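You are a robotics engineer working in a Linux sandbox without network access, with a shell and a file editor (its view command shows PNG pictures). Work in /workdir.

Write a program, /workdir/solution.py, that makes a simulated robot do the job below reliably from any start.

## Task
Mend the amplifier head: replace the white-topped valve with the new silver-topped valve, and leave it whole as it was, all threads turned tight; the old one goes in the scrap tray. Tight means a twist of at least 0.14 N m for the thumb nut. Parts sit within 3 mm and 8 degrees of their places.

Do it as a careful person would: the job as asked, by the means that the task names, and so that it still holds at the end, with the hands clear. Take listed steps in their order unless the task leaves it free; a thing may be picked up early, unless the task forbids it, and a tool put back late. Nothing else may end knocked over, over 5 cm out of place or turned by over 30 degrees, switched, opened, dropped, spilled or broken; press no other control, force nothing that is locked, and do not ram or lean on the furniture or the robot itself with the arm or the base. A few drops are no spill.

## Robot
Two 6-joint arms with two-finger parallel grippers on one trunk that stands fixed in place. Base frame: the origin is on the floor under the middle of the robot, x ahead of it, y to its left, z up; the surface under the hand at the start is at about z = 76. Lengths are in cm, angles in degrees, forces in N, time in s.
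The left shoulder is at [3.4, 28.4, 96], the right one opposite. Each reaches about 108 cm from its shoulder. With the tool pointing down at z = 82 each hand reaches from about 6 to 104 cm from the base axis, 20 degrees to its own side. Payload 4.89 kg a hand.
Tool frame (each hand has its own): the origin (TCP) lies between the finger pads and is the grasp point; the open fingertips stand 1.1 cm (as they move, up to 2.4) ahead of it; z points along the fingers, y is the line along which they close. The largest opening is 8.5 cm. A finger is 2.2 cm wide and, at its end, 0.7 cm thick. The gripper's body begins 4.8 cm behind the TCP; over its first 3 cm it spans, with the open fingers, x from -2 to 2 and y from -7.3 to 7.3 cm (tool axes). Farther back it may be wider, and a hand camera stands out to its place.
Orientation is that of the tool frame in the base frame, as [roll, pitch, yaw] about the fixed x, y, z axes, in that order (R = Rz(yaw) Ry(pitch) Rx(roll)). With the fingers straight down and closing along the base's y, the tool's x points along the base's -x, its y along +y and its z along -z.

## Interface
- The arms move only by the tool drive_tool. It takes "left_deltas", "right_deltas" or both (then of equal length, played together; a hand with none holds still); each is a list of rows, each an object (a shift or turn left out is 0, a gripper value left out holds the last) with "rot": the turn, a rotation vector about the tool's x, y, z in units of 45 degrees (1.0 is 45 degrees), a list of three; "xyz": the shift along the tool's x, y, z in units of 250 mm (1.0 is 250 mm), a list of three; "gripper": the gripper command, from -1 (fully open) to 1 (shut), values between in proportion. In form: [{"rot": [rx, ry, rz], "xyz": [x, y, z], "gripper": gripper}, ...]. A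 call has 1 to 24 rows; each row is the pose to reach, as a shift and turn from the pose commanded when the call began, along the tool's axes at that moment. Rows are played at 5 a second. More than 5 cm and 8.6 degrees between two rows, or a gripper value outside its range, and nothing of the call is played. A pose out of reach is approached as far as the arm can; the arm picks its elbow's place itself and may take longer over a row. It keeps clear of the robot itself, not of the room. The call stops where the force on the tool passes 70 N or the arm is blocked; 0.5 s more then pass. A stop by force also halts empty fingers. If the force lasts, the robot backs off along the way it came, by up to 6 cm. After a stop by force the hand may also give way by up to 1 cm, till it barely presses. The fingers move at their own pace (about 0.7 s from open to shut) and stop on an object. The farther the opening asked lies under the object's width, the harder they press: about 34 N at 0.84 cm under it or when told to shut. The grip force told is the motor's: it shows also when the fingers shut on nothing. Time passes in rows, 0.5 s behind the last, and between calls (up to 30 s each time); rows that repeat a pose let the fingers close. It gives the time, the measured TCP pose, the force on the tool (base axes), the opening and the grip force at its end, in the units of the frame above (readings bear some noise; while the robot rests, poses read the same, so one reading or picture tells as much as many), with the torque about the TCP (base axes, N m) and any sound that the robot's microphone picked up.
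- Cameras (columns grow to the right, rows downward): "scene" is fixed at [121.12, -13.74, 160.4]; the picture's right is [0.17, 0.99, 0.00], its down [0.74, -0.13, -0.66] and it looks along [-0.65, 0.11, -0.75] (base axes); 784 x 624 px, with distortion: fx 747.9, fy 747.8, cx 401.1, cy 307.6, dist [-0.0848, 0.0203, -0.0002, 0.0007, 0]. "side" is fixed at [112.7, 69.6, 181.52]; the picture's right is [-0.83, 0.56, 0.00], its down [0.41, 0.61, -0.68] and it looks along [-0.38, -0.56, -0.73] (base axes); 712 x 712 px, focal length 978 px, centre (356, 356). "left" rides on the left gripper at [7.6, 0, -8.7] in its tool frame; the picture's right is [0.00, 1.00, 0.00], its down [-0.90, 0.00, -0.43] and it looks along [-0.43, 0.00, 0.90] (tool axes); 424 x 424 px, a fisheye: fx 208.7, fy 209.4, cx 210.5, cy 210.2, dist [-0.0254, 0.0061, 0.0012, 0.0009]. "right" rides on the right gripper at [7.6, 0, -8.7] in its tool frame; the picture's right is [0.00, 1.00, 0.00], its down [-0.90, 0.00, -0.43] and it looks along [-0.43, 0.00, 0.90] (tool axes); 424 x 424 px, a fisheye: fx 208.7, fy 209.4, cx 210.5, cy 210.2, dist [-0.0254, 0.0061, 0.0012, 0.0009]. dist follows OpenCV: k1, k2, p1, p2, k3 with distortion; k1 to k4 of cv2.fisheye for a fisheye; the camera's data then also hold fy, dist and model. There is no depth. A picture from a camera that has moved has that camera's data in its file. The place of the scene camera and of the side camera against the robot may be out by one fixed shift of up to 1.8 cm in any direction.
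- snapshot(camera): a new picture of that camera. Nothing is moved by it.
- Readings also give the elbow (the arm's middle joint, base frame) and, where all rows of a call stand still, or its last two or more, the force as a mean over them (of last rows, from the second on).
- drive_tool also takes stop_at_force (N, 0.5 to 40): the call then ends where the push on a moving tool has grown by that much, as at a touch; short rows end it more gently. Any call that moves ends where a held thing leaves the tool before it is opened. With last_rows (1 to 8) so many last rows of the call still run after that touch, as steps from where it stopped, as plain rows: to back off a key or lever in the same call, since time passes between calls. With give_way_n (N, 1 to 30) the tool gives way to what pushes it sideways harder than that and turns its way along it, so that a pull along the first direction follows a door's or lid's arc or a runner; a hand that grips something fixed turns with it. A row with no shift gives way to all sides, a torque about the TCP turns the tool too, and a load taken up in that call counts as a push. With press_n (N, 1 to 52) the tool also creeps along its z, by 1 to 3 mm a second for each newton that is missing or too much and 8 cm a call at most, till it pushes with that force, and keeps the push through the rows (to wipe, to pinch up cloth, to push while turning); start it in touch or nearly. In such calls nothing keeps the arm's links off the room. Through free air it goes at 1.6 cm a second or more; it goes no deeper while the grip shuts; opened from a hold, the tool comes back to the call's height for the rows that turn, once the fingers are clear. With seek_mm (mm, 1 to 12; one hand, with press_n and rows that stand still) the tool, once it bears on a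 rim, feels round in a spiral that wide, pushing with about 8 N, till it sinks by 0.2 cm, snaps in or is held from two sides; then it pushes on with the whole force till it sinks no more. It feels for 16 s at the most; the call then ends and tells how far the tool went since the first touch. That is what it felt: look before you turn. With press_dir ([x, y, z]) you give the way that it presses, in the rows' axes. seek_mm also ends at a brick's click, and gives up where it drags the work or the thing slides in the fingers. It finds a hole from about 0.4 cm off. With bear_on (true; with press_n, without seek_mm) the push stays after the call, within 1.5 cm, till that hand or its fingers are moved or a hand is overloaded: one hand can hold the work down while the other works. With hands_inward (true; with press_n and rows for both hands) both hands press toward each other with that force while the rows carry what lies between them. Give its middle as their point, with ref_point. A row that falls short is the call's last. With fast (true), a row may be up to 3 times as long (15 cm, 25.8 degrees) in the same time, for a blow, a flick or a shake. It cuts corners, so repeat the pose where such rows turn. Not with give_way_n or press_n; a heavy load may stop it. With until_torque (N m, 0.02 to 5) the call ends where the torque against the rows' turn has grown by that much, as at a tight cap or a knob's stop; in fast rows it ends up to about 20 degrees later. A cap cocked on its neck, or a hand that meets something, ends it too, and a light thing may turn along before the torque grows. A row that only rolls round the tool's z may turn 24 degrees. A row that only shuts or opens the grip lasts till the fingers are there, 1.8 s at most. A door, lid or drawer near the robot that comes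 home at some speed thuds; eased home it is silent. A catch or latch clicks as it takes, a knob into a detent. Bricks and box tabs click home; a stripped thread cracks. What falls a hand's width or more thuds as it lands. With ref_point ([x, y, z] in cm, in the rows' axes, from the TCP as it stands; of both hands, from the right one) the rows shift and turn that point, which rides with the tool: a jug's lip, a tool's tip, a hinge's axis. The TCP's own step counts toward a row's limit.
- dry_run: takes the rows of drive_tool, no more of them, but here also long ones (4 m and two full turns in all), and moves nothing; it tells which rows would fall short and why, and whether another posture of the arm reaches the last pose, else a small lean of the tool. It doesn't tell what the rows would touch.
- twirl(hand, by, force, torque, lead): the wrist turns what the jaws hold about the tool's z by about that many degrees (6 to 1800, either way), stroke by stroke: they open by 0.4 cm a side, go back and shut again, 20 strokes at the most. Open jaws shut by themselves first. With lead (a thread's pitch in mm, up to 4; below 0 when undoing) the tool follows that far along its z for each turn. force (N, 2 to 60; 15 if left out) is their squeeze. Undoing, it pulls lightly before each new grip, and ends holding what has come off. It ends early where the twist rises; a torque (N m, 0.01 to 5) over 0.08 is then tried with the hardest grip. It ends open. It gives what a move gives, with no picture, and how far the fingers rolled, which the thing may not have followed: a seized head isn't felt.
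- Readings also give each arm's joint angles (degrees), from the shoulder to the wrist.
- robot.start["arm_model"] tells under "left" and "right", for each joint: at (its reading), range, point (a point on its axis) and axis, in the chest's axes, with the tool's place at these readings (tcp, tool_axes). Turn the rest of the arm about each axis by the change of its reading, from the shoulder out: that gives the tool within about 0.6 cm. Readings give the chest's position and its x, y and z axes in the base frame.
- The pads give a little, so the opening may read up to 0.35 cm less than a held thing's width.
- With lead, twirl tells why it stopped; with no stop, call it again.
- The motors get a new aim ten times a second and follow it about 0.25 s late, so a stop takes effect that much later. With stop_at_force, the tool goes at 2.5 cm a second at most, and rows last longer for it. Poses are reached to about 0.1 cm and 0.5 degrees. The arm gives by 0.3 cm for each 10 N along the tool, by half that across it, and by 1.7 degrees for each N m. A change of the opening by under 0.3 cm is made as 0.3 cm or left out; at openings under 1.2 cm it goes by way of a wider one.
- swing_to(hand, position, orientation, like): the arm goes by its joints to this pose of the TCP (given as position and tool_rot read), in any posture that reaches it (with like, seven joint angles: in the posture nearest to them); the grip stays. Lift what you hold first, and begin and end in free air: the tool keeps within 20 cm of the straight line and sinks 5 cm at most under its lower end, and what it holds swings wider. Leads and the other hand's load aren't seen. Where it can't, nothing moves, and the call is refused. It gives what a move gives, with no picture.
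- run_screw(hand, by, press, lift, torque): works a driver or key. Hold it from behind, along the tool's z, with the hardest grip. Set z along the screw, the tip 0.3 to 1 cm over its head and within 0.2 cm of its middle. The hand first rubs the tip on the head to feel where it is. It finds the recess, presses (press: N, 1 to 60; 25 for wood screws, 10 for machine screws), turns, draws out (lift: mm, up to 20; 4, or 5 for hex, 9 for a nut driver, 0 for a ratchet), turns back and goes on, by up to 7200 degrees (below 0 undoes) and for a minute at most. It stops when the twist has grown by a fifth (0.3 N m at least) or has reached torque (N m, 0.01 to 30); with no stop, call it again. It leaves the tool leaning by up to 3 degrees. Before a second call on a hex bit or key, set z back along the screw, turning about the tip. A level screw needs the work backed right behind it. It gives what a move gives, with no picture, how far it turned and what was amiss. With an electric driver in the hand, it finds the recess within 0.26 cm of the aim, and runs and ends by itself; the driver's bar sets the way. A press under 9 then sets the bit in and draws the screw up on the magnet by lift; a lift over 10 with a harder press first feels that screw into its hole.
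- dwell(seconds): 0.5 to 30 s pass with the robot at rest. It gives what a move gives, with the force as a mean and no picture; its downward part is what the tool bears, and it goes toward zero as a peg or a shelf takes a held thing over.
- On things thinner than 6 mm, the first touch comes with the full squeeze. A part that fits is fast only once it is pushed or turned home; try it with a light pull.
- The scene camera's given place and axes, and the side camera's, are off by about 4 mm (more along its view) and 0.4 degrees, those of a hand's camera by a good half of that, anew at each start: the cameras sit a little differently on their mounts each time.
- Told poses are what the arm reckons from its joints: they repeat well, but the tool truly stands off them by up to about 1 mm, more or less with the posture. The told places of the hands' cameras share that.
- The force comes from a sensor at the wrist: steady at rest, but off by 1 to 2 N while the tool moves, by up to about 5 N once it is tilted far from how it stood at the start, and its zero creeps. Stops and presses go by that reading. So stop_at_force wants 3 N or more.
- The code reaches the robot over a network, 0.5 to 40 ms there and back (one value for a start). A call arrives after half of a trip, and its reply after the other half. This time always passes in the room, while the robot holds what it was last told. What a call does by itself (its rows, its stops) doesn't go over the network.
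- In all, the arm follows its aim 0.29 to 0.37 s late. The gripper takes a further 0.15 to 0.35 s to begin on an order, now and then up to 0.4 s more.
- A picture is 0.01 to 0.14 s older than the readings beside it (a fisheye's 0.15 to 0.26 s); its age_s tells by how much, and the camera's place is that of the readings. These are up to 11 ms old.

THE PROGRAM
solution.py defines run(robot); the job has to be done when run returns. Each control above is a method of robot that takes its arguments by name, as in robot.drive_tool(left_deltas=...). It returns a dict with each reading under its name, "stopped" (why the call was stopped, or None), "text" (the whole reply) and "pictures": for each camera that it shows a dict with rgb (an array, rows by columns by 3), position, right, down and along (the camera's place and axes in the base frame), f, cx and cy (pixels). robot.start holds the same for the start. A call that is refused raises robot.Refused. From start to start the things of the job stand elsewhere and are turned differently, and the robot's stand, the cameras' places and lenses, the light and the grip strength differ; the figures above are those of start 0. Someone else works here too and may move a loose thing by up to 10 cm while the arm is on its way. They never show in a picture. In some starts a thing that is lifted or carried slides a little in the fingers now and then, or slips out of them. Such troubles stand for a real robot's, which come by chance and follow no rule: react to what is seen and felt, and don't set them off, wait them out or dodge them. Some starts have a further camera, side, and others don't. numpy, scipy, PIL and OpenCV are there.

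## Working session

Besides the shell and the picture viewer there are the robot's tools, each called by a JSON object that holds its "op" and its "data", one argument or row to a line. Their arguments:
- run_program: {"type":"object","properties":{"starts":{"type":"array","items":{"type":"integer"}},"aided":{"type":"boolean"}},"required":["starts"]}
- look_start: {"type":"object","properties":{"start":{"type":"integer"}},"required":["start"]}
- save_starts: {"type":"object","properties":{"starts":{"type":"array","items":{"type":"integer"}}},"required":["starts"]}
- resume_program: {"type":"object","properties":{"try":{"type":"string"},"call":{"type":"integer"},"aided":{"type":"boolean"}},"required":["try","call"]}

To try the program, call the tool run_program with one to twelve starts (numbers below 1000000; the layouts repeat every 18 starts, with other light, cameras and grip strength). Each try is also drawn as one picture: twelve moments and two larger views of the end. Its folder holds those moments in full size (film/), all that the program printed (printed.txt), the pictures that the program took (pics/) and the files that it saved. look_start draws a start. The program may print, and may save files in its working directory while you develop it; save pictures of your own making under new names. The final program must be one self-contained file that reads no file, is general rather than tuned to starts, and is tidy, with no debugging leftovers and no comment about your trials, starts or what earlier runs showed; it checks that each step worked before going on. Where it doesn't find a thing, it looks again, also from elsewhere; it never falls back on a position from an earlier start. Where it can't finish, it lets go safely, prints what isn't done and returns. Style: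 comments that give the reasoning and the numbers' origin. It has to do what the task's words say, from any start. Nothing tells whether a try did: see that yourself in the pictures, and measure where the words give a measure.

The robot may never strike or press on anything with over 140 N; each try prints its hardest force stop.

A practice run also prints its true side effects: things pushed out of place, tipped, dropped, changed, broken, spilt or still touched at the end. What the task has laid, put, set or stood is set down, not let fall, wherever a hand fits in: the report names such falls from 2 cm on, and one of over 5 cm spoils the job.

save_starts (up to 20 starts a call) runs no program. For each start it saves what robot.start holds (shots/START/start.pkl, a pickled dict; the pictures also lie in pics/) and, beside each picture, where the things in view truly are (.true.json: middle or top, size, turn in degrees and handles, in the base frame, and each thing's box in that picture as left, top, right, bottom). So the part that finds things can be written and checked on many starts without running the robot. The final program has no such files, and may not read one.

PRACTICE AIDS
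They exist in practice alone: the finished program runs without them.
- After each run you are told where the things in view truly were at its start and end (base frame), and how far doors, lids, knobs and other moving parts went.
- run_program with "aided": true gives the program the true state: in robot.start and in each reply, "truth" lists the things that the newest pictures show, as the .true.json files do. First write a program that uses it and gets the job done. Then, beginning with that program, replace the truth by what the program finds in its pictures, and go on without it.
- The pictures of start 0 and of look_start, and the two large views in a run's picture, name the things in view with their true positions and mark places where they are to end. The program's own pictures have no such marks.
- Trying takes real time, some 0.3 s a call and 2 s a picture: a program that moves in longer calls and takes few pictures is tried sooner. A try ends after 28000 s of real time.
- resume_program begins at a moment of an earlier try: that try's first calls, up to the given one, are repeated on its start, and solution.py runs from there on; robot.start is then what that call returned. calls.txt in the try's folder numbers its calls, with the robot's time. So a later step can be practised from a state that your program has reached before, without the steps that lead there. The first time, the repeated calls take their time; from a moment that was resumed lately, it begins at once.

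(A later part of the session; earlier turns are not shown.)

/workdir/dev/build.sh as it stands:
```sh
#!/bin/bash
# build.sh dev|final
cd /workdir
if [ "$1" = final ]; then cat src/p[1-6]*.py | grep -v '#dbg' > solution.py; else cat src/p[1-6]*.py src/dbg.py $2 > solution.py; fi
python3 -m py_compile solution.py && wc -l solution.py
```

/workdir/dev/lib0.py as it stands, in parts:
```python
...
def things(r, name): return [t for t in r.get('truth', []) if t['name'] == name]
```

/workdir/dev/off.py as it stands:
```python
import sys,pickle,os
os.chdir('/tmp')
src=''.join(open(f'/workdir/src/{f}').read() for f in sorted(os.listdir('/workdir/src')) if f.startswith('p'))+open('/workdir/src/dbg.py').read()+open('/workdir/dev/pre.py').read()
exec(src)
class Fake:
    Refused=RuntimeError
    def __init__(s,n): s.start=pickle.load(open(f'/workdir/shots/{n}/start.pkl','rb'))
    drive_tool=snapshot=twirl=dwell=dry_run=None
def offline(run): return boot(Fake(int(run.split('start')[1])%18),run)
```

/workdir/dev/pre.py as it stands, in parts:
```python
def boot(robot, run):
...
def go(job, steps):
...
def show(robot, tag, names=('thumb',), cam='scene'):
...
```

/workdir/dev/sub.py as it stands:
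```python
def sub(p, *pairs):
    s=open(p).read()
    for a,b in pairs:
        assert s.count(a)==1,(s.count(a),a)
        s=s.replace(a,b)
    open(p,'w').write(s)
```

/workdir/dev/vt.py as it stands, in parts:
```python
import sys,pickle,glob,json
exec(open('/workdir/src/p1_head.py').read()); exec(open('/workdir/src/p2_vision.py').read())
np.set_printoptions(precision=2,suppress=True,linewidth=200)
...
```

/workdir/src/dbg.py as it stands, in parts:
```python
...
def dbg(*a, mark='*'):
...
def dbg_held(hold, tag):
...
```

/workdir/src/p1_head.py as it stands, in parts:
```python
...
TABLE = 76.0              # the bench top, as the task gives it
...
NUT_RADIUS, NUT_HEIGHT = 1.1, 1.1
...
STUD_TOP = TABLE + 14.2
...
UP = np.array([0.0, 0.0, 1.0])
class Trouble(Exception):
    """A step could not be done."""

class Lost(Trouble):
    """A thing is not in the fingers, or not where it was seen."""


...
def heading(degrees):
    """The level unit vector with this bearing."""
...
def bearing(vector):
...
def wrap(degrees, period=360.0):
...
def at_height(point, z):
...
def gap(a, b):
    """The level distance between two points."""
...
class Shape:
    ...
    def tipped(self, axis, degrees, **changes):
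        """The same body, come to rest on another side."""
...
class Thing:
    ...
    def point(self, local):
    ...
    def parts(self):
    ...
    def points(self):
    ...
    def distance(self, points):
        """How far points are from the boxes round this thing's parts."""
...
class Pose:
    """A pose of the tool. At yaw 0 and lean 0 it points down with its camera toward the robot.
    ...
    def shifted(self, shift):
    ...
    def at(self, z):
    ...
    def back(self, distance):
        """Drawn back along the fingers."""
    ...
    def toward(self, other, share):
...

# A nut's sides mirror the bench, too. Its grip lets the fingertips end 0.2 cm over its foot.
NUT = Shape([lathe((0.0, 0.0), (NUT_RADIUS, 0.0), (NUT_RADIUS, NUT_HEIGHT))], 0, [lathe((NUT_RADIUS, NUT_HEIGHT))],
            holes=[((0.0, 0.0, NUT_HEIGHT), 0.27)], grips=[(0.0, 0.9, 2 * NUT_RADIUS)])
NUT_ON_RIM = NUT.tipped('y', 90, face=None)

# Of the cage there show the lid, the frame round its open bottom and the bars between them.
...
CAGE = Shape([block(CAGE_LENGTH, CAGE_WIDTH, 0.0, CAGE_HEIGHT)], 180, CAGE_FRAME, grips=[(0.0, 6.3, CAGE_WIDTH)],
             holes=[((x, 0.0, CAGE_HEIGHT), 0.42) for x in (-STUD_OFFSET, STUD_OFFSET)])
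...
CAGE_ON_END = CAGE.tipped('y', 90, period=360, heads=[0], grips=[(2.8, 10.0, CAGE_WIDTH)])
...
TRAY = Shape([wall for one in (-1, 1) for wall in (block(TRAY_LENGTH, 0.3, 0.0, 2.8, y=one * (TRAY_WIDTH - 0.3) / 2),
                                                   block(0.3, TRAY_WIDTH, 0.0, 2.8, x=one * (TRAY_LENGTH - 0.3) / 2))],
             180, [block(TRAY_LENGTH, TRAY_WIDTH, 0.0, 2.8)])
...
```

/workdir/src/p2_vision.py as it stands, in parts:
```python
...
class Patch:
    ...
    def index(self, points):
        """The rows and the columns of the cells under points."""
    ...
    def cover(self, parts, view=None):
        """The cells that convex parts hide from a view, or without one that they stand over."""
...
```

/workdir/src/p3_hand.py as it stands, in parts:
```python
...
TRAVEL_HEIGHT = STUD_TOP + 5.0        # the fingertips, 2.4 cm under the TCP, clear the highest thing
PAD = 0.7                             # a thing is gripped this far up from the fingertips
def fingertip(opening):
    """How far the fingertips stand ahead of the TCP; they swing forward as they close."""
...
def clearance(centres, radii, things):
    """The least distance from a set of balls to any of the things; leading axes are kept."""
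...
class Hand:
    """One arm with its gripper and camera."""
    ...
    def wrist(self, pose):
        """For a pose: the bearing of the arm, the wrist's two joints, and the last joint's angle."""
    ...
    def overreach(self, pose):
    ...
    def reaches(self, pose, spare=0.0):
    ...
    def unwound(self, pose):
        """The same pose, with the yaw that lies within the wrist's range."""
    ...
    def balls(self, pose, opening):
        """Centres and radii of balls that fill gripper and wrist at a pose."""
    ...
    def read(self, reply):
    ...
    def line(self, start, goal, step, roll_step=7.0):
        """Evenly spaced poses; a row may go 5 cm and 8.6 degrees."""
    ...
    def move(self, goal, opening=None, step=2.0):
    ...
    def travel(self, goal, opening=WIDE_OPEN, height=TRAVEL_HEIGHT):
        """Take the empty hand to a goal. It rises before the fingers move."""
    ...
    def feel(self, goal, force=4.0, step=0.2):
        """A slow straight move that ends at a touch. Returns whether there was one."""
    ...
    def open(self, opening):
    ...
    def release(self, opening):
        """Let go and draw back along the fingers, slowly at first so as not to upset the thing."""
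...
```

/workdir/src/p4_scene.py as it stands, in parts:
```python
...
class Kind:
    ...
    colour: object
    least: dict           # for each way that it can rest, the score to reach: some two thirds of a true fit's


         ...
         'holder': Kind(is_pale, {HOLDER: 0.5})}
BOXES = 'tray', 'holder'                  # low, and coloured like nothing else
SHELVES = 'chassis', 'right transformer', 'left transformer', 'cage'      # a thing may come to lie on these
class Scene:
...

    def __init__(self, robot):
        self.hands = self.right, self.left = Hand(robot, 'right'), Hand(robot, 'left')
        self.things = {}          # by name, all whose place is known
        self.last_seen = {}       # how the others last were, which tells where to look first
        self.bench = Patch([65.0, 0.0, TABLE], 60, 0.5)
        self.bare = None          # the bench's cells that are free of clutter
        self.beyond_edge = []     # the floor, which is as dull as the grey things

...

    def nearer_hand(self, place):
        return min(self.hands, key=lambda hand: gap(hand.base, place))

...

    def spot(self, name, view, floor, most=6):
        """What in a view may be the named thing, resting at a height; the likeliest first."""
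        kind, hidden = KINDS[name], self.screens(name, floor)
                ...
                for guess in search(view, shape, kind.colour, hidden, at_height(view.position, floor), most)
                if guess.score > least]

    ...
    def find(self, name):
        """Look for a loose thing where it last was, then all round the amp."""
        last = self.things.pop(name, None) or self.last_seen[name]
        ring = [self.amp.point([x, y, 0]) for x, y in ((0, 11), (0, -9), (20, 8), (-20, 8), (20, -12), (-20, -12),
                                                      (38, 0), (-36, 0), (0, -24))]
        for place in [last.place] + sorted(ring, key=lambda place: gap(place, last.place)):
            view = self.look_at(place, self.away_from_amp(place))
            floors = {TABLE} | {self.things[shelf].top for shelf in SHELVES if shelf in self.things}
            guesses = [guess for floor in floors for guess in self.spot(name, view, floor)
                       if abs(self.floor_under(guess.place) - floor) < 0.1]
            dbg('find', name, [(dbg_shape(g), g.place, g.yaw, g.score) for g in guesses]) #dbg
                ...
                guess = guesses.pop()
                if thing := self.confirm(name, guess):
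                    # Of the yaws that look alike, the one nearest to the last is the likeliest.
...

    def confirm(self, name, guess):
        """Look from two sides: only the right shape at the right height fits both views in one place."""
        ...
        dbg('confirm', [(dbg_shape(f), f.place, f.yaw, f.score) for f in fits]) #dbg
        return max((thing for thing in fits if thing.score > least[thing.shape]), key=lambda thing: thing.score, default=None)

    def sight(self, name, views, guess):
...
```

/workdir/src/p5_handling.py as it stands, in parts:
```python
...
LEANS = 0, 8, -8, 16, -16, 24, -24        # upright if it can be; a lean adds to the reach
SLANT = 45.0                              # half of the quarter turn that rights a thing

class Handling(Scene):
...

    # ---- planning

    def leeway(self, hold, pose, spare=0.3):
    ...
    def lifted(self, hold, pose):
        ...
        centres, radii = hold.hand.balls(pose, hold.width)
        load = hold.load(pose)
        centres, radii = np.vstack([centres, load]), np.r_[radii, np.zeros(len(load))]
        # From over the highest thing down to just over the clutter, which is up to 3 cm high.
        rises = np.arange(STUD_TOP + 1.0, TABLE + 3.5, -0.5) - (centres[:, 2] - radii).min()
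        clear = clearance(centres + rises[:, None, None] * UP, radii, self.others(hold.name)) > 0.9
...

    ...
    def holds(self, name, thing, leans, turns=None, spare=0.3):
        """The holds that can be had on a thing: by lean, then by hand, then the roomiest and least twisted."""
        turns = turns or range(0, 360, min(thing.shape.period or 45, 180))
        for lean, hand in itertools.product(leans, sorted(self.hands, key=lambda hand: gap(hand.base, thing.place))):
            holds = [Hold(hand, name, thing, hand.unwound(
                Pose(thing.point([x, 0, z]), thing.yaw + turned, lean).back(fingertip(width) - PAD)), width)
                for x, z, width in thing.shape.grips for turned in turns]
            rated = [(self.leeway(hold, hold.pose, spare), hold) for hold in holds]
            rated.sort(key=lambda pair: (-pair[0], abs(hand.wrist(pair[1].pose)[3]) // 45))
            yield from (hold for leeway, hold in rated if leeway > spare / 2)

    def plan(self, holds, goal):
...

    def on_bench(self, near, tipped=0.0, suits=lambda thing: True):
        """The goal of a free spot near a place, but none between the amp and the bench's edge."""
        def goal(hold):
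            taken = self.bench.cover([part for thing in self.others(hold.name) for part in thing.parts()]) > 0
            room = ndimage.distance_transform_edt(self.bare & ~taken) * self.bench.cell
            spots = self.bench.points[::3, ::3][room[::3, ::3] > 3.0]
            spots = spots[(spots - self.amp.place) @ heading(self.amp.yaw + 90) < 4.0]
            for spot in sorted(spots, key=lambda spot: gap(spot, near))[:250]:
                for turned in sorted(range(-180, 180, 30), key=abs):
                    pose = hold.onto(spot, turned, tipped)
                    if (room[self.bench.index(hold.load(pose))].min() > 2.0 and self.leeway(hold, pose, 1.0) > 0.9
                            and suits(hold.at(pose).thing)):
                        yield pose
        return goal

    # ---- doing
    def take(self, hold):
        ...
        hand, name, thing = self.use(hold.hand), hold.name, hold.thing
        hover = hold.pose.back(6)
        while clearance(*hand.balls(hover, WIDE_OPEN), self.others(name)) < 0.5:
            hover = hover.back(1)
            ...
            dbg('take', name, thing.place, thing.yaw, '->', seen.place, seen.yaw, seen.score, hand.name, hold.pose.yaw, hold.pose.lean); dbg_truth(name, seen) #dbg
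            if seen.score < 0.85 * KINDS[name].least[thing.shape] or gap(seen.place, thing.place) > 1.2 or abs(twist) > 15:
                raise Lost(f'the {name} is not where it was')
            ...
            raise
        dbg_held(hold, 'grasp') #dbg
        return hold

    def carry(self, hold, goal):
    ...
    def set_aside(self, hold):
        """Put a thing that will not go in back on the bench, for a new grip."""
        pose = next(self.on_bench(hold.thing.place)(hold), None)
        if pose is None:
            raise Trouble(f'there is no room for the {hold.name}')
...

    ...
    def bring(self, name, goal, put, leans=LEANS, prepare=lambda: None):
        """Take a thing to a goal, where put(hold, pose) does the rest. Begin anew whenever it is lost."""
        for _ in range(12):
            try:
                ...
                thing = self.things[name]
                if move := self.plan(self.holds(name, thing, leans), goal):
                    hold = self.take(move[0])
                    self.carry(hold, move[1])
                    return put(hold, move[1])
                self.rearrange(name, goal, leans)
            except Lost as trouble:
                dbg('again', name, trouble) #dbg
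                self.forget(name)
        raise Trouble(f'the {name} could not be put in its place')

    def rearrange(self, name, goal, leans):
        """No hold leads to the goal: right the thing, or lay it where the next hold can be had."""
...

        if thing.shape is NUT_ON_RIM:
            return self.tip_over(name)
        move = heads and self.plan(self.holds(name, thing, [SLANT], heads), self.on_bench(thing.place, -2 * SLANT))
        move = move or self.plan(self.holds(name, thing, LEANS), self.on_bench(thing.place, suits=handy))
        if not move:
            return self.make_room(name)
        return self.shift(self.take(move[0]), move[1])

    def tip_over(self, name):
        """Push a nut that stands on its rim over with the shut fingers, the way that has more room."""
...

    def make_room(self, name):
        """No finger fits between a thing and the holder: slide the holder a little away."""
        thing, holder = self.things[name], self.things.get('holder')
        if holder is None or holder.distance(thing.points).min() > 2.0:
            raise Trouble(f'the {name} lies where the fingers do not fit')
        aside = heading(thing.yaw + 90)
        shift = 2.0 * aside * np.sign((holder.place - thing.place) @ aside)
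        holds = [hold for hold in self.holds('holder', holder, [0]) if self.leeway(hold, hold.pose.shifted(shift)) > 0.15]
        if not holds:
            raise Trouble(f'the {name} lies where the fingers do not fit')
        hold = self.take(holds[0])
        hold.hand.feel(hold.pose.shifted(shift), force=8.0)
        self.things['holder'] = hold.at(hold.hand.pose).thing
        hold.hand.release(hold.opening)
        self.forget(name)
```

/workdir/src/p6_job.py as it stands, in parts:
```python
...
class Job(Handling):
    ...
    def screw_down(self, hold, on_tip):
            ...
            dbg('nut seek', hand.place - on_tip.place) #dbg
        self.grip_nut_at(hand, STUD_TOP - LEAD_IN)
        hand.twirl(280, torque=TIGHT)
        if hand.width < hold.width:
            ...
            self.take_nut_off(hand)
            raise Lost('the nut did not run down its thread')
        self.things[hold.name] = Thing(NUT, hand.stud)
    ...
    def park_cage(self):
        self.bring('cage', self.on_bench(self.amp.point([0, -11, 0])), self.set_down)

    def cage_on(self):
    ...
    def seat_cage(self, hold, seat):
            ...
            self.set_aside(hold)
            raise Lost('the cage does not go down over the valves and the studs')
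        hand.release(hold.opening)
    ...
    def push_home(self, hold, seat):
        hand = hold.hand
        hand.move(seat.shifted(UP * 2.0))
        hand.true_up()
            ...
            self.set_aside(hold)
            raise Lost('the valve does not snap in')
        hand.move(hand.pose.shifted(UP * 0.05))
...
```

```bash
cd /workdir; python3 - <<'E'
exec(open('dev/sub.py').read())
sub('src/p1_head.py',
('''class Lost(Trouble):
''','''class Again(Trouble):
    """A try has failed, and the thing has been put down for the next."""


class Lost(Again):
'''),
('''# A nut's sides mirror the bench, too. Its grip lets the fingertips end 0.2 cm over its foot.
''','''# A nut's sides mirror the bench, too. Its grips let the fingertips end 0.2 cm over its foot; the one
# off its middle is for when it lies by a wall.
'''),
('''grips=[(0.0, 0.9, 2 * NUT_RADIUS)])
NUT_ON_RIM = NUT.tipped('y', 90, face=None)
''','''grips=[(x, 0.9, 2 * NUT_RADIUS) for x in (0.0, 0.5)])
# It is turned over by way of its rim, in the corner of slanted pads so that these clear the bench.
NUT_UPSIDE_DOWN = replace(NUT, heads=range(0, 360, 45), grips=[NUT.grips[0], (0.15, 1.4, 2 * NUT_RADIUS)])
NUT_ON_RIM = NUT.tipped('y', 90, face=None, heads=[0], grips=[(x, 1.4, 2 * NUT_RADIUS) for x in (0.0, 0.7)])
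'''))
sub('src/p4_scene.py',
('''    least: dict           # for each way that it can rest, the score to reach: some two thirds of a true fit's
''','''    least: dict           # for each way of resting that can be seen, the score to reach: two thirds of a true fit's
'''),
('''    def spot(self, name, view, floor, most=6):
''','''    def spot(self, name, view, floor, most=6, strictness=1.0):
'''),
("                if guess.score > least]","                if guess.score > strictness * least]"),
('''        """Look for a loose thing where it last was, then all round the amp."""
''','''        """Look for a loose thing where it last was, then all round the amp.

        At last a poorer fit will do where it was, as it may be leaning on something.
        """
'''),
('''        for place in [last.place] + sorted(ring, key=lambda place: gap(place, last.place)):
''','''        places = [last.place] + sorted(ring, key=lambda place: gap(place, last.place))
        for place, strictness in [(place, 1.0) for place in places] + [(last.place, 0.7)]:
'''),
("self.spot(name, view, floor)\n                       if abs(self.floor_under(guess.place) - floor) < 0.1]",
 "self.spot(name, view, floor, strictness=strictness)\n                       if abs(self.floor_under(guess.place) - floor) < 0.1 and (strictness == 1 or gap(guess.place, place) < 10)]"),
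("self.confirm(name, guess):","self.confirm(name, guess, strictness):"),
("def confirm(self, name, guess):","def confirm(self, name, guess, strictness):"),
('''        return max((thing for thing in fits if thing.score > least[thing.shape]), key=lambda thing: thing.score, default=None)
''','''        fits = [thing for thing in fits if thing.score > strictness * least[thing.shape]]
        return max(fits, key=lambda thing: thing.score, default=None)
'''),
('''    def nearer_hand(self, place):
''','''    def room(self, name):
        """For each cell of the bench, how far it is from everything but the named thing."""
        taken = self.bench.cover([part for thing in self.others(name) for part in thing.parts()]) > 0
        return ndimage.distance_transform_edt(self.bare & ~taken) * self.bench.cell

    def nearer_hand(self, place):
'''),
)
s=open('src/p5_handling.py').read()
a=s.index('    def tip_over(self, name):'); b=s.index('    def make_room(self, name):')
s=s[:a]+s[b:]
s=s.rstrip('\n')+'''

    def nudge(self, name):
        """Push a thing that cannot be gripped as it lies out into the open, where it comes to rest flat."""
        thing, room, others = self.things[name], self.room(name), self.others(name)
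        hand = self.use(self.nearer_hand(thing.place))
        arm = hand.wrist(Pose(thing.place))[0]
        size = np.ptp(thing.points, axis=0)
        pushes = []
        for way, share in itertools.product(map(heading, thing.yaw + np.arange(0, 360, 45)), (0.45, 0.7)):
            behind = thing.place + way * ((thing.points - thing.place) @ way).min() + UP * (share * size[2] + fingertip(0))
            pose = Pose(behind, arm + wrap(bearing(way) + 90 - arm, 180))         # a finger's flat side ahead
            start, end = pose.shifted(-3.0 * way), pose.shifted((1.0 + 0.6 * size.max()) * way)
            if all(hand.reaches(pose) and clearance(*hand.balls(pose, 0.0), others) > 0.3 for pose in hand.line(start, end, 1.0)):
                space = room[self.bench.index(thing.points + end.place - behind)].clip(0, 5)
                pushes.append((space.min() + space.mean() - share, start, end))
        if not pushes:
            raise Trouble(f'the {name} lies where the fingers do not fit')
        _, start, end = max(pushes, key=lambda push: push[0])
        dbg('nudge', name, start.place, end.place) #dbg
        hand.travel(start.at(max(TRAVEL_HEIGHT, thing.top + 5.0)), 0.0)
        if not hand.feel(start, step=0.5):
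            hand.feel(end, force=6.0, step=0.5)
            hand.move(hand.pose.toward(start, 0.2))
        self.misses = 0
        self.forget(name)
'''
open('src/p5_handling.py','w').write(s)
sub('src/p5_handling.py',
('''    # ---- planning
''','''    def __init__(self, robot):
        super().__init__(robot)
        self.misses = 0           # grips that have failed in a row

    # ---- planning
'''),
('''        load = hold.load(pose)
        centres, radii = np.vstack([centres, load]), np.r_[radii, np.zeros(len(load))]
''','''        load = hold.load(pose)
        load = np.vstack([load, load - UP * min(1.5, np.ptp(load, axis=0).max() / 5)])      # it may slide in the fingers
        centres, radii = np.vstack([centres, load]), np.r_[radii, np.zeros(len(load))]
'''),
('''        """The holds that can be had on a thing: by lean, then by hand, then the roomiest and least twisted."""
''','''        """The holds that can be had on a thing: by lean, then by hand, then the roomiest and least twisted.

        A shape's later grips are second choices.
        """
'''),
('''            holds = [Hold(hand, name, thing, hand.unwound(
                Pose(thing.point([x, 0, z]), thing.yaw + turned, lean).back(fingertip(width) - PAD)), width)
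                for x, z, width in thing.shape.grips for turned in turns]
            rated = [(self.leeway(hold, hold.pose, spare), hold) for hold in holds]
            rated.sort(key=lambda pair: (-pair[0], abs(hand.wrist(pair[1].pose)[3]) // 45))
            yield from (hold for leeway, hold in rated if leeway > spare / 2)
''','''            rated = []
            for (rank, (x, z, width)), turned in itertools.product(enumerate(thing.shape.grips), turns):
                facing = thing if thing.shape.period else replace(thing, yaw=thing.yaw + turned)
                pose = hand.unwound(Pose(facing.point([x, 0, z]), thing.yaw + turned, lean).back(fingertip(width) - PAD))
                hold = Hold(hand, name, facing, pose, width)
                if (leeway := self.leeway(hold, pose, spare)) > spare / 2:
                    rated.append((0.2 * rank - leeway, abs(hand.wrist(pose)[3]), hold))
            yield from (hold for *_, hold in sorted(rated, key=lambda entry: entry[:2]))
'''),
('''    def on_bench(self, near, tipped=0.0, suits=lambda thing: True):
        """The goal of a free spot near a place, but none between the amp and the bench's edge."""
        def goal(hold):
            taken = self.bench.cover([part for thing in self.others(hold.name) for part in thing.parts()]) > 0
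            room = ndimage.distance_transform_edt(self.bare & ~taken) * self.bench.cell
            spots = self.bench.points[::3, ::3][room[::3, ::3] > 3.0]
            spots = spots[(spots - self.amp.place) @ heading(self.amp.yaw + 90) < 4.0]
            for spot in sorted(spots, key=lambda spot: gap(spot, near))[:250]:
                for turned in sorted(range(-180, 180, 30), key=abs):
                    pose = hold.onto(spot, turned, tipped)
                    if (room[self.bench.index(hold.load(pose))].min() > 2.0 and self.leeway(hold, pose, 1.0) > 0.9
                            and suits(hold.at(pose).thing)):
                        yield pose
        return goal
''','''    def on_bench(self, near, tipped=0.0, suits=lambda thing: True, margin=2.0, forward=4.0):
        """The goal of a free spot near a place; as a rule none between the amp and the bench's edge."""
        def goal(hold):
            room = self.room(hold.name)
            spots = self.bench.points[::3, ::3][room[::3, ::3] > margin + 1.0]
            spots = spots[(spots - self.amp.place) @ heading(self.amp.yaw + 90) < forward]
            for spot in sorted(spots, key=lambda spot: gap(spot, near))[:400]:
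                for turned in sorted(range(-180, 180, 30), key=abs):
                    pose = hold.onto(spot, turned, tipped)
                    if room[self.bench.index(hold.load(pose))].min() <= margin or self.leeway(hold, pose, 1.0) < margin / 2 - 0.1:
                        continue
                    centres, radii = hold.hand.balls(pose, hold.opening)
                    off_clutter = (centres[:, 2] - radii > TABLE + CLUTTER) | (room[self.bench.index(centres)] > radii)
                    if off_clutter.all() and suits(hold.at(pose).thing):
                        yield pose
        return goal
'''),
('''SLANT = 45.0  ''','''CLUTTER = 3.0                             # the height of the tools and odds on the bench
SLANT = 45.0  '''),
('''        # From over the highest thing down to just over the clutter, which is up to 3 cm high.
        rises = np.arange(STUD_TOP + 1.0, TABLE + 3.5, -0.5)''','''        # From over the highest thing down to just over the clutter.
        rises = np.arange(STUD_TOP + 1.0, TABLE + CLUTTER + 0.5, -0.5)'''),
('''        hover = hold.pose.back(6)
''','''        self.misses += 1
        hover = hold.pose.back(6)
'''),
('''            if seen.score < 0.85 * KINDS[name].least[thing.shape] or gap''','''            if seen.score < 0.85 * KINDS[name].least[LOOKS_LIKE.get(thing.shape, thing.shape)] or gap'''),
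('''        dbg_held(hold, 'grasp') #dbg
''','''        dbg_held(hold, 'grasp') #dbg
        self.misses = 0
'''),
('''        pose = next(self.on_bench(hold.thing.place)(hold), None)
''','''        goals = self.on_bench(hold.thing.place), self.on_bench(hold.thing.place, margin=1.0, forward=14.0)
        pose = next((pose for goal in goals for pose in goal(hold) if self.route(hold, hold.hand.pose, pose)), None)
'''),
('''                if move := self.plan(self.holds(name, thing, leans), goal):
''','''                if self.misses > 1:
                    self.nudge(name)
                elif move := self.plan(self.holds(name, thing, leans), goal):
'''),
('''                self.rearrange(name, goal, leans)
            except Lost as trouble:
                dbg('again', name, trouble) #dbg
                self.forget(name)
''','''                else:
                    self.rearrange(name, goal, leans)
            except Again as trouble:
                dbg('again', name, trouble) #dbg
                if isinstance(trouble, Lost):
                    self.forget(name)
'''),
('for _ in range(12):','for _ in range(16):'),
('''        if thing.shape is NUT_ON_RIM:
            return self.tip_over(name)
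''',''),
('''        if not move:
            return self.make_room(name)
        return self.shift(self.take(move[0]), move[1])
''','''        if move:
            self.shift(self.take(move[0]), move[1])
        elif not self.make_room(name):
            self.nudge(name)
'''),
('''        """No finger fits between a thing and the holder: slide the holder a little away."""
''','''        """If no finger fits between a thing and the holder, slide the holder a little away."""
'''),
('''        if holder is None or holder.distance(thing.points).min() > 2.0:
            raise Trouble(f'the {name} lies where the fingers do not fit')
''','''        if holder is None or holder.distance(thing.points).min() > 2.0:
            return False
'''),
('''        if not holds:
            raise Trouble(f'the {name} lies where the fingers do not fit')
''','''        if not holds:
            return False
'''),
('''        hold.hand.release(hold.opening)
        self.forget(name)
''','''        hold.hand.release(hold.opening)
        self.forget(name)
        return True
'''),
)
sub('src/p4_scene.py',("BOXES = 'tray'","LOOKS_LIKE = {NUT_UPSIDE_DOWN: NUT}\nBOXES = 'tray'"))
sub('src/p6_job.py',
('''        self.grip_nut_at(hand, STUD_TOP - LEAD_IN)
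''','''        if hand.place[2] < on_tip.place[2] - LEAD_IN - 0.4:      # it has dropped right down to the cage
            self.set_aside(replace(hold, thing=replace(hold.thing, shape=NUT_UPSIDE_DOWN)))
            raise Again('the nut is upside down, and the thread does not take it')
        self.grip_nut_at(hand, STUD_TOP - LEAD_IN)
'''),
("raise Lost('the cage does not go down","raise Again('the cage does not go down"),
("raise Lost('the valve does not snap","raise Again('the valve does not snap"),
("hand.move(seat.shifted(UP * 2.0))","hand.move(seat.shifted(UP * 3.0))"),
("raise Lost('the nut did not run","raise Again('the nut did not run"),
)
E
cat > /tmp/t.py <<'E'
exec(open('/workdir/dev/off.py').read())
import glob,re
Hand.can_carry=lambda *a:True
Scene.use=lambda s,h:h
runs={}
for r in sorted(glob.glob('/workdir/runs/02[79]_*')+glob.glob('/workdir/runs/030_*')): runs[int(r.split('start')[1])%18]=r.split('/')[-1]
def d(m): return None if not m else f'{m[0].hand.name[0]} lean {m[0].pose.lean} -> {(m[1].place-job.amp.place)[:2].round()} '
for n in sorted(runs):
    job=offline(runs[n]); t=time.time()
    for h in job.hands:
        tr=job.things[f'{h.name} transformer']; job.things[f'{h.name} nut']=Thing(NUT,at_height(tr.place,tr.top),90)
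    job.socket_end=-1
    job.things['old valve'],job.things['kept valve']=(job.socket(job.right,e) for e in (-1,1))
    m=job.plan(job.holds('cage',job.things['cage'],LEANS),job.on_bench(job.amp.point([0,-11,0])))
    out=[d(m)]
    job.things['cage']=m[0].at(m[1]).thing
    m=job.plan(job.holds('cage',job.things['cage'],LEANS),lambda hold: job.in_place_of(hold, job.cage_seat(hold.hand))); out.append(d(m))
    job.things['cage']=job.cage_seat(job.right)
    for h in job.hands:
        name=f'{h.name} nut'; on=Thing(NUT,at_height(h.stud,STUD_TOP))
        m=job.plan(job.holds(name,job.things[name],[0]),lambda hold: job.in_place_of(hold,on) if hold.hand is h else [])
        out.append(m and round(gap(m[0].pose.place,m[0].thing.place),1))
    print(n,runs[n][:3],job.amp.place[:2].round(),out,round(time.time()-t,1))
E
python3 /tmp/t.py
```

```text
0 027 [73. -0.] ['r lean 0 -> [ 16. -10.] ', 'r lean 0 -> [-0.  0.] ', 0.0, 0.0] 1.1
1 030 [83.  5.] ['l lean 0 -> [ 9. 19.] ', 'l lean 0 -> [ 0. -0.] ', 0.0, 0.0] 1.3
2 029 [78. -5.] ['r lean 0 -> [ 12. -13.] ', 'r lean 0 -> [-0.  0.] ', 0.0, 0.0] 1.2
3 030 [68. -5.] ['l lean 0 -> [15. 10.] ', 'l lean 0 -> [-0.  0.] ', 0.0, 0.0] 2.8
4 030 [53. -0.] ['r lean 0 -> [16.  6.] ', 'l lean 0 -> [0. 0.] ', 0.0, 0.0] 1.0
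5 030 [73. -0.] ['r lean 0 -> [ 11. -13.] ', 'r lean 0 -> [-0. -0.] ', 0.0, 0.0] 1.1
6 030 [63. -0.] ['r lean 0 -> [17.  6.] ', 'l lean 0 -> [-0. -0.] ', 0.0, 0.0] 1.0
7 029 [63.  0.] ['l lean 0 -> [15.  9.] ', 'l lean 0 -> [ 0. -0.] ', 0.0, 0.0] 1.0
8 027 [78. -5.] ['r lean 0 -> [ 12. -13.] ', 'r lean 0 -> [0. 0.] ', 0.0, 0.0] 1.1
9 030 [78. -5.] ['l lean 8 -> [12. 13.] ', 'l lean 8 -> [0. 0.] ', 0.0, 0.0] 4.6
10 029 [78.  5.] ['l lean 0 -> [14. 14.] ', 'l lean 0 -> [-0.  0.] ', 0.0, 0.0] 1.2
11 030 [84. -5.] ['l lean 24 -> [13. 13.] ', 'l lean 24 -> [0. 1.] ', 0.0, 0.0] 7.6
12 030 [68. 10.] ['l lean 0 -> [16.  6.] ', 'l lean 0 -> [ 0. -0.] ', 0.0, 0.0] 0.9
13 029 [68.  5.] ['l lean 0 -> [15.  7.] ', 'l lean 0 -> [0. 0.] ', 0.0, 0.0] 0.9
14 030 [83.  0.] ['l lean 8 -> [ 2. 41.] ', 'l lean 8 -> [-0.  0.] ', 0.0, 0.0] 1.9
15 030 [74. -5.] ['r lean 0 -> [ 14. -31.] ', 'r lean 0 -> [0. 0.] ', 0.0, 0.0] 1.8
16 030 [74. -5.] ['r lean 0 -> [  8. -22.] ', 'r lean 0 -> [-0. -0.] ', 0.0, 0.0] 1.4
17 029 [64. -5.] ['r lean 0 -> [16.  7.] ', 'l lean 0 -> [ 0. -0.] ', 0.0, 0.0] 1.0
```

```bash
cd /workdir; python3 - <<'E'
exec(open('dev/sub.py').read())
sub('src/p5_handling.py',
('''suits=lambda thing: True, margin=2.0, forward=4.0):
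        """The goal of a free spot near a place; as a rule none between the amp and the bench's edge."""
        def goal(hold):
''','''suits=lambda thing: True, cramped=False):
        """The goal of a free spot near a place. Only if room is short, it may lie between the amp and the bench's edge."""
        margin, forward, within = (1.0, 14.0, 40.0) if cramped else (2.0, 4.0, 20.0)

        def goal(hold):
'''),
('''            for spot in sorted(spots, key=lambda spot: gap(spot, near))[:400]:
''','''            for spot in sorted((spot for spot in spots if gap(spot, near) < within), key=lambda spot: gap(spot, near)):
'''),
('''        goals = self.on_bench(hold.thing.place), self.on_bench(hold.thing.place, margin=1.0, forward=14.0)
''','''        goals = (self.on_bench(hold.thing.place, cramped=cramped) for cramped in (False, True))
'''),
('''        move = heads and self.plan(self.holds(name, thing, [SLANT], heads), self.on_bench(thing.place, -2 * SLANT))
        move = move or self.plan(self.holds(name, thing, LEANS), self.on_bench(thing.place, suits=handy))
        if move:
            self.shift(self.take(move[0]), move[1])
        elif not self.make_room(name):
            self.nudge(name)
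''','''        for cramped in (False, True):
            move = heads and self.plan(self.holds(name, thing, [SLANT], heads), self.on_bench(thing.place, -2 * SLANT, cramped=cramped))
            move = move or self.plan(self.holds(name, thing, LEANS), self.on_bench(thing.place, suits=handy, cramped=cramped))
            if move:
                return self.shift(self.take(move[0]), move[1])
        return self.make_room(name) or self.nudge(name)
'''),
("        if not pushes:\n","        if thing.seated or not pushes:\n"),
)
sub('src/p6_job.py',
('''        self.bring('cage', self.on_bench(self.amp.point([0, -11, 0])), self.set_down)
''','''        behind = self.amp.point([0, -11, 0])
        roomy = self.plan(self.holds('cage', self.things['cage'], LEANS), self.on_bench(behind))
        self.bring('cage', self.on_bench(behind, cramped=not roomy), self.set_down)
'''))
E
python3 /tmp/t.py; grep -n "^ *29[5-9]\|^ *41[6-9] \|^ *420 " runs/030_start19/calls.txt runs/030_start21/calls.txt | cut -c1-200; grep -c . runs/030_start21/calls.txt
```

```text
0 027 [73. -0.] ['r lean 0 -> [ 16. -10.] ', 'r lean 0 -> [-0.  0.] ', 0.0, 0.0] 1.0
1 030 [83.  5.] ['l lean 0 -> [ 9. 19.] ', 'l lean 0 -> [ 0. -0.] ', 0.0, 0.0] 1.2
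2 029 [78. -5.] ['r lean 0 -> [ 12. -13.] ', 'r lean 0 -> [-0.  0.] ', 0.0, 0.0] 1.1
3 030 [68. -5.] ['l lean 0 -> [15. 10.] ', 'l lean 0 -> [-0.  0.] ', 0.0, 0.0] 1.6
4 030 [53. -0.] ['r lean 0 -> [16.  6.] ', 'l lean 0 -> [0. 0.] ', 0.0, 0.0] 0.9
5 030 [73. -0.] ['r lean 0 -> [ 11. -13.] ', 'r lean 0 -> [-0. -0.] ', 0.0, 0.0] 1.0
6 030 [63. -0.] ['r lean 0 -> [17.  6.] ', 'l lean 0 -> [-0. -0.] ', 0.0, 0.0] 0.9
7 029 [63.  0.] ['l lean 0 -> [15.  9.] ', 'l lean 0 -> [ 0. -0.] ', 0.0, 0.0] 0.9
8 027 [78. -5.] ['r lean 0 -> [ 12. -13.] ', 'r lean 0 -> [0. 0.] ', 0.0, 0.0] 1.1
9 030 [78. -5.] ['l lean 8 -> [12. 13.] ', 'l lean 8 -> [0. 0.] ', 0.0, 0.0] 2.4
10 029 [78.  5.] ['l lean 0 -> [14. 14.] ', 'l lean 0 -> [-0.  0.] ', 0.0, 0.0] 1.1
11 030 [84. -5.] ['l lean 24 -> [13. 13.] ', 'l lean 24 -> [0. 1.] ', 0.0, 0.0] 3.5
12 030 [68. 10.] ['l lean 0 -> [16.  6.] ', 'l lean 0 -> [ 0. -0.] ', 0.0, 0.0] 0.9
13 029 [68.  5.] ['l lean 0 -> [15.  7.] ', 'l lean 0 -> [0. 0.] ', 0.0, 0.0] 0.9
14 030 [83.  0.] ['l lean 24 -> [13. 11.] ', 'l lean 24 -> [-0.  1.] ', 0.0, 0.0] 4.0
15 030 [74. -5.] ['l lean 0 -> [12. 13.] ', 'l lean 0 -> [-0. -0.] ', 0.0, 0.0] 1.7
16 030 [74. -5.] ['l lean 0 -> [12. 11.] ', 'l lean 0 -> [0. 0.] ', 0.0, 0.0] 1.7
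17 029 [64. -5.] ['r lean 0 -> [16.  7.] ', 'l lean 0 -> [ 0. -0.] ', 0.0, 0.0] 0.9
runs/030_start19/calls.txt:295:295 629.1 s snapshot
runs/030_start19/calls.txt:296:296 630.7 s drive_tool
runs/030_start19/calls.txt:297:297 632.1 s drive_tool
runs/030_start19/calls.txt:298:298 634.7 s dwell
runs/030_start19/calls.txt:299:299 634.7 s snapshot
runs/030_start19/calls.txt:416:416 946.4 s drive_tool
runs/030_start19/calls.txt:417:417 947.5 s drive_tool
runs/030_start19/calls.txt:418:418 947.5 s snapshot
runs/030_start19/calls.txt:419:419 949.6 s dry_run
runs/030_start19/calls.txt:420:420 951.9 s drive_tool
runs/030_start21/calls.txt:295:295 607.7 s drive_tool
runs/030_start21/calls.txt:296:296 608.8 s drive_tool
runs/030_start21/calls.txt:297:297 608.8 s snapshot
runs/030_start21/calls.txt:298:298 610.3 s drive_tool
runs/030_start21/calls.txt:299:299 611.4 s drive_tool
runs/030_start21/calls.txt:416:416 899.2 s drive_tool
runs/030_start21/calls.txt:417:417 900.2 s drive_tool
runs/030_start21/calls.txt:418:418 901.9 s drive_tool
runs/030_start21/calls.txt:419:419 901.9 s snapshot
runs/030_start21/calls.txt:420:420 904.6 s drive_tool
1350
```

```bash
cd /workdir; cat > dev/x3.py <<'E'
def run(robot):
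    lx=robot.start['left_position']
    if lx[0]>85:
        job=boot(robot,'030_start19')
        for h in job.hands:
            tr=job.things[f'{h.name} transformer']; job.things[f'{h.name} nut']=Thing(NUT,at_height(tr.place,tr.top),90)
        for n in ('new valve','kept valve'): job.things[n]=job.socket_of(n,job.left)
        job.things.pop('cage'); job.last_seen['cage']=Thing(CAGE,np.array([92,23.9,84.]),119.3)
        job.left.held_width=5.6
        go(job,[lambda: job.forget('cage'), job.cage_on])
    else:
        job=boot(robot,'030_start21')
        for n in ('new valve','kept valve'): job.things[n]=job.socket_of(n,job.left)
        tr=job.things['right transformer']; job.things['right nut']=Thing(NUT,at_height(tr.place,tr.top),90)
        job.last_seen['tray']=Thing(TRAY, job.amp.point([-26, 0, 0]))
        go(job,[lambda: job.nut_on(job.right)])
    show(robot,'end',('thumb','valve c'))
E
cat dev/pre.py dev/x3.py > /tmp/x.py; dev/build.sh dev /tmp/x.py; sed -n '404p' runs/030_start21/calls.txt
```

```text
1698 solution.py
404 880.5 s drive_tool
```

{"op": "resume_program", "data": {
  "try": "030_start21",
  "call": 404,
  "aided": true
}}

```text
start 21: the program ran to its end; ended at 1231 s after 148 calls; force stops 0; side effects: none; picture: runs/031_start21/film.png
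truly, at the start (base frame, cm): valve cage middle [68.5, -5.0, 85.0], turned -90.0 degrees; silver-topped valve middle [68.5, -2.8, 84.2], turned -90.0 degrees; silver-topped valve middle [69.5, 27.1, 77.6], turned 137.0 degrees; thumb nut middle [68.5, 0.4, 89.5], turned -90.0 degrees; thumb nut middle [68.5, -10.4, 89.5], turned -90.0 degrees; white-topped valve middle [68.5, -7.2, 84.2], turned -90.0 degrees; scrap top [71.0, -32.5, 76.4], turned -73.0 degrees; amp head middle [67.8, -5.0, 83.1], turned -90.0 degrees; scrap tray middle [71.0, -32.5, 77.4], turned -73.0 degrees
truly, at the end (base frame, cm): valve cage middle [68.5, -5.0, 85.0], turned -90.0 degrees; silver-topped valve middle [68.5, -2.8, 84.2], turned -90.0 degrees; silver-topped valve middle [68.5, -7.2, 84.2], turned -13.0 degrees; thumb nut middle [68.5, 0.4, 89.5], turned -138.0 degrees; thumb nut middle [68.5, -10.4, 89.5], turned 84.0 degrees; white-topped valve middle [71.1, -33.1, 78.0], turned -150.0 degrees; scrap top [71.0, -32.5, 76.4], turned -73.0 degrees; scrap tray middle [71.0, -32.5, 77.4], turned -73.0 degrees
done
end [('valve c', array([68.5, -5. , 85. ]), -90.0, 0), ('thumb n', array([68.5,  0.4, 89.5]), -138.0, 0), ('thumb n', array([ 68.5, -10.4,  89.5]), 84.0, 0)]
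```

{"op": "resume_program", "data": {
  "try": "030_start19",
  "call": 298,
  "aided": true
}}

```text
start 19: the program ran to its end; ended at 918 s after 102 calls; force stops 0; side effects: none; picture: runs/032_start19/film.png
truly, at the start (base frame, cm): valve cage middle [83.5, 5.0, 85.0], turned -90.0 degrees; silver-topped valve middle [83.5, 7.2, 84.2], turned -90.0 degrees; silver-topped valve middle [70.3, 24.6, 77.6], turned -163.0 degrees; thumb nut middle [83.5, 10.4, 89.5], turned -90.0 degrees; thumb nut middle [83.5, -0.4, 89.5], turned -90.0 degrees; white-topped valve middle [83.5, 2.8, 84.2], turned -90.0 degrees; scrap top [83.7, -19.8, 76.4], turned -55.0 degrees; valve holder middle [78.3, 29.1, 77.0], turned -85.0 degrees
truly, at the end (base frame, cm): valve cage middle [96.7, 23.8, 82.7], turned -121.0 degrees; silver-topped valve middle [83.5, 7.2, 84.2], turned -90.0 degrees; silver-topped valve middle [83.5, 2.8, 84.2], turned -35.0 degrees; thumb nut middle [84.8, 15.1, 86.7], turned -37.0 degrees; thumb nut middle [84.7, -5.1, 85.7], turned -80.0 degrees; white-topped valve middle [83.6, -20.2, 78.0], turned -152.0 degrees; scrap top [83.7, -19.8, 76.4], turned -55.0 degrees
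truly, parts that move: amp tone knob turns from 0 (shut) to 300 (open) degrees: 150 at the start, 150 to 150 on the way, 150 at the end
FAIL Trouble('the cage lies where the fingers do not fit')
end [('valve c', array([96.7, 23.8, 82.7]), -121.0, 90), ('thumb n', array([84.8, 15.1, 86.7]), -37.0, 0), ('thumb n', array([84.7, -5.1, 85.7]), -80.0, 0)]
```

```bash
cd /workdir; dev/lg 031_start21 210 | grep -v "^!" | head -48; dev/lg 032_start19 250 | grep -v "^!" | head -44
```

```text
*0 [0] STEP
*6 [890] take right nut [ 69.76 -15.19  85.15] 90 -> [ 69.84 -15.12  85.15] 90.00 0.92 right 90.00 0
*6 [890]   truth right nut [ 69.84 -15.12  85.15] 90.00 (([ 69.8 -15.1  85.7] -113.00 180))
+11 [898]    held grasp thumb nu [0.06 0.02 0.1 ] w=2.03 yaw -113 tilt 180 hand 90 0
*11 [898] carry right nut right [ 69.84 -15.12  87.7 ] -> [ 68.56 -10.48  92.75] 90.00 0.00 lowest max 91.64 6
+15 [902]    held carried thumb nu [0.04 0.08 0.11] w=2.03 yaw -113 tilt 180 hand 90 0
*16 [905] nut touch [-0.06  0.04 -0.2 ]
*17 [913] nut seek [-0.17  0.08 -1.28]
*17 [913] carry right nut right [ 68.39 -10.4   91.47] -> [ 66.5  -22.5   78.55] 90.00 0.00 lowest max 91.64 13
+21 [919]    held carried thumb nu [0.   0.   0.11] w=2.03 yaw -113 tilt 180 hand 90 0
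*23 [924] set down [-0.01  0.07 -0.07]
*26 [928] again right nut the nut is upside down, and the thread does not take it
*32 [940] take right nut [ 66.5 -22.5  76. ] 270.00 -> [ 66.54 -22.63  76.  ] 270.00 0.91 right -90.00 45.00
*32 [940]   truth right nut [ 66.54 -22.63  76.  ] 270.00 (([ 66.5 -22.5  76.5] -112.00 180))
+37 [948]    held grasp thumb nu [-0.04  0.13  0.05] w=2.03 yaw -113 tilt 180 hand -90 45
*37 [948] carry right nut right [ 66.54 -23.95  78.57] -> [ 80.   -17.02  78.42] 90.00 -45.00 lowest max 82.72 30
+42 [958]    held carried thumb nu [ 0.   0.2 -0.5] w=2.03 yaw 14 tilt 96 hand 90 -45
*44 [963] set down [-0.04  0.06  0.51]
*51 [972] find right nut ((NUT [ 80.02 -15.16  76.  ] 0.00 0.81) (NUT_ON_RIM [ 80.12 -14.83  76.  ] 100.39 0.94) (NUT_ON_RIM [ 85.13 -32.92  76.  ] -2.36 0.64))
*58 [988] confirm ((NUT [ 80.1  -15.14  76.  ] 0.00 0.72) (NUT_ON_RIM [ 80.05 -14.88  76.  ] 91.51 0.88))
*58 [988]   truth right nut [ 80.05 -14.88  76.  ] 91.51 (([ 80.  -14.8  77. ] 0.00 90))
*63 [1000] take right nut [ 80.05 -14.88  76.  ] 451.51 -> [ 80.08 -14.77  76.  ] 630.06 0.70 right 91.51 45.00
*63 [1000]   truth right nut [ 80.08 -14.77  76.  ] 630.06 (([ 80.  -14.8  77. ] 0.00 90))
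+68 [1007]    held grasp thumb nu [ 0.02 -0.03 -0.1 ] w=2.03 yaw 0 tilt 90 hand 90 45
*68 [1007] carry right nut right [ 80.08 -12.9   78.57] -> [ 81.46 -13.53  78.42] -88.49 -45.00 lowest max 83.27 30
+73 [1018]    held carried thumb nu [ 0.   -0.1  -0.13] w=2.03 yaw 115 tilt 0 hand -88 -45
*75 [1023] set down [ 0.05 -0.05  0.07]
*83 [1038] find right nut ((NUT [ 81.6  -15.23  76.  ] 0.00 0.92) (NUT_ON_RIM [ 81.23 -15.2   76.  ] -2.86 0.83))
*90 [1053] confirm ((NUT [ 81.58 -15.23  76.  ] 0.00 0.96) (NUT_ON_RIM [ 81.63 -14.96  76.  ] 91.67 0.84))
*90 [1053]   truth right nut [ 81.58 -15.23  76.  ] 0.00 (([ 81.6 -15.1  76.5] 115.00 0))
*95 [1062] take right nut [ 81.58 -15.23  76.  ] 405.00 -> [ 81.6  -15.21  76.  ] 405.00 0.96 right 45.00 0
*95 [1062]   truth right nut [ 81.6  -15.21  76.  ] 405.00 (([ 81.6 -15.1  76.5] 115.00 0))
+100 [1070]    held grasp thumb nu [0.   0.01 0.05] w=2.03 yaw 113 tilt 0 hand 45 0
*100 [1070] carry right nut right [ 81.6  -15.21  78.55] -> [ 68.56 -10.48  92.75] 45.00 0.00 lowest max 91.64 15
+104 [1076]    held carried thumb nu [ 0.04 -0.02  0.11] w=2.03 yaw 113 tilt 0 hand 45 0
*105 [1079] nut touch [ 0.05 -0.06 -0.05]
*106 [1083] nut seek [-0.08  0.05 -0.63]
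*143 [1225] nut done True -0.01
*147 [1231] END real 520.51
*0 [0] STEP
*4 [641] STEP
*7 [646] find cage ((CAGE [89.89 22.82 76.  ] 118.19 0.52) (CAGE_ON_SIDE [90.91 22.98 76.  ] 296.98 0.28))
*15 [676] confirm ((CAGE [89.65 22.56 76.  ] 117.50 0.60) (CAGE_ON_SIDE [91.03 23.09 76.  ] 297.11 0.23) (CAGE_ON_END [90.62 25.29 76.  ] 297.13 0.24) (CAGE_ON_BACK [89.74 22.32 76.  ] 118.31 0.27))
*15 [676]   truth cage [89.65 22.56 76.  ] 117.50 (([90.7 22.8 80.9] -62.00 41))
*19 [682] take cage [89.65 22.56 76.  ] 117.50 -> [88.63 21.8  76.  ] 117.50 0.50 left -62.50 0
*19 [682]   truth cage [88.63 21.8  76.  ] 117.50 (([90.7 22.8 80.9] -62.00 41))
*19 [682] again cage the cage is not where it was
*23 [688] find cage ((CAGE [89.65 21.94 76.  ] 117.09 0.58))
*31 [720] confirm ((CAGE [89.66 22.69 76.  ] 117.24 0.59) (CAGE_ON_SIDE [91.03 23.06 76.  ] 297.49 0.23) (CAGE_ON_END [90.08 26.13 76.  ] 295.57 0.22) (CAGE_ON_BACK [89.38 22.11 76.  ] 117.24 0.24))
*31 [720]   truth cage [89.66 22.69 76.  ] 117.24 (([90.7 22.8 80.9] -62.00 41))
*35 [726] take cage [89.66 22.69 76.  ] 117.24 -> [88.6  21.85 76.  ] 117.51 0.50 left -62.76 0
*35 [726]   truth cage [88.6  21.85 76.  ] 117.51 (([90.7 22.8 80.9] -62.00 41))
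*35 [726] again cage the cage is not where it was
*39 [732] find cage ((CAGE [89.35 22.54 76.  ] 117.20 0.59) (CAGE_ON_SIDE [91.19 23.14 76.  ] 297.52 0.28))
*47 [763] confirm ((CAGE [89.75 22.32 76.  ] 117.78 0.60) (CAGE_ON_SIDE [90.96 23.02 76.  ] 297.45 0.23) (CAGE_ON_END [91.22 25.34 76.  ] 295.72 0.24) (CAGE_ON_BACK [89.48 22.22 76.  ] 118.39 0.23))
*47 [763]   truth cage [89.75 22.32 76.  ] 117.78 (([90.7 22.8 80.9] -62.00 41))
*47 [763] nudge cage [80.47 25.19 81.95] [92.58 21.44 81.95]
*59 [797] find cage ((CAGE_ON_SIDE [97.1  23.94 76.  ] 119.06 0.57))
*67 [830] confirm ((CAGE [96.58 24.4  76.  ] 119.00 0.25) (CAGE_ON_SIDE [97.17 23.94 76.  ] 299.14 0.70) (CAGE_ON_END [98.82 21.43 76.  ] 119.28 0.32) (CAGE_ON_BACK [97.85 24.21 76.  ] 118.73 0.19))
*67 [830]   truth cage [97.17 23.94 76.  ] 299.14 (([97.2 23.9 78.8] -60.00 90))
*72 [843] take cage [97.17 23.94 76.  ] -60.86 -> [97.24 23.88 76.  ] -60.62 0.75 left 119.14 45.00
*72 [843]   truth cage [97.24 23.88 76.  ] -60.62 (([97.2 23.9 78.8] -60.00 90))
+77 [851]    held grasp valve ca [-0.04  0.02  0.  ] w=8.0 yaw -61 tilt 90 hand 119 45
*77 [851] carry cage left [97.06 24.2  81.16] -> [94.47 25.21 83.06] -30.86 -45.00 lowest max 86.05 34
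+82 [862]    held carried valve ca [ 0.1 -0.2  0.2] w=8.0 yaw -90 tilt 90 hand -31 -45
*84 [868] set down [ 0.06 -0.04 -0.21]
*91 [879] find cage ((CAGE_ON_SIDE [99.81 22.01 76.  ] 148.98 0.31) (CAGE_ON_END [96.66 23.87 76.  ] 58.95 0.47))
*99 [911] confirm ((CAGE [98.06 26.14 76.  ] 59.62 0.32) (CAGE_ON_SIDE [93.11 25.22 76.  ] 328.53 0.19) (CAGE_ON_END [96.64 23.81 76.  ] 58.87 0.69) (CAGE_ON_BACK [97.16 24.38 76.  ] 59.19 0.25))
*99 [911]   truth cage [96.64 23.81 76.  ] 58.87 (([96.7 23.8 82.7] -121.00 90))
*99 [911] Traceback (most recent call last):
*101 [918] END real 268.10
```

```bash
cd /workdir; tail -12 runs/032_start19/log.txt | grep -B8 "Trouble" | grep "line\|self" | cut -c1-160; cat > /tmp/t3.py <<'E'
exec(open('/workdir/dev/off.py').read())
Hand.can_carry=lambda *a:True
Scene.use=lambda s,h:h
job=offline('030_start19')
for h in job.hands:
    tr=job.things[f'{h.name} transformer']; job.things[f'{h.name} nut']=Thing(NUT,at_height(tr.place,tr.top),90)
for n in ('new valve','kept valve'): job.things[n]=job.socket_of(n,job.left)
t=job.things['cage']=Thing(CAGE_ON_END,np.array([96.64,23.81,76]),58.87)
print(list(job.things))
for lean in LEANS+(45,):
    hs=list(job.holds('cage',t,[lean])); print(lean,[(h.hand.name,round(h.pose.yaw),round(h.hand.overreach(h.pose),1),round(h.hand.overreach(job.lifted(h,h.pose)),1)) for h in hs])
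hs=list(job.holds('cage',t,LEANS))
handy=lambda laid:any(job.holds('cage',laid,[SLANT],[0],1.5))
for cr in (False,True):
  for h in hs[:3]:
    ps=list(itertools.islice(job.on_bench(t.place,suits=handy,cramped=cr)(h),6))
    print(cr,h.pose.lean,[(p.place.round(),round(p.yaw),job.route(h,h.pose,p,0.3) is not None) for p in ps])
E
python3 /tmp/t3.py
```

```text
  File "solution.py", line 1234, in rearrange
    return self.make_room(name) or self.nudge(name)
  File "solution.py", line 1268, in nudge
['chassis', 'cage', 'right transformer', 'right stud', 'right nut', 'left transformer', 'left stud', 'left nut', 'holder', 'tray', 'new valve', 'kept valve']
0 []
8 []
-8 []
16 []
-16 []
24 []
-24 []
45 [('left', -121, -2.6, -2.1)]
```

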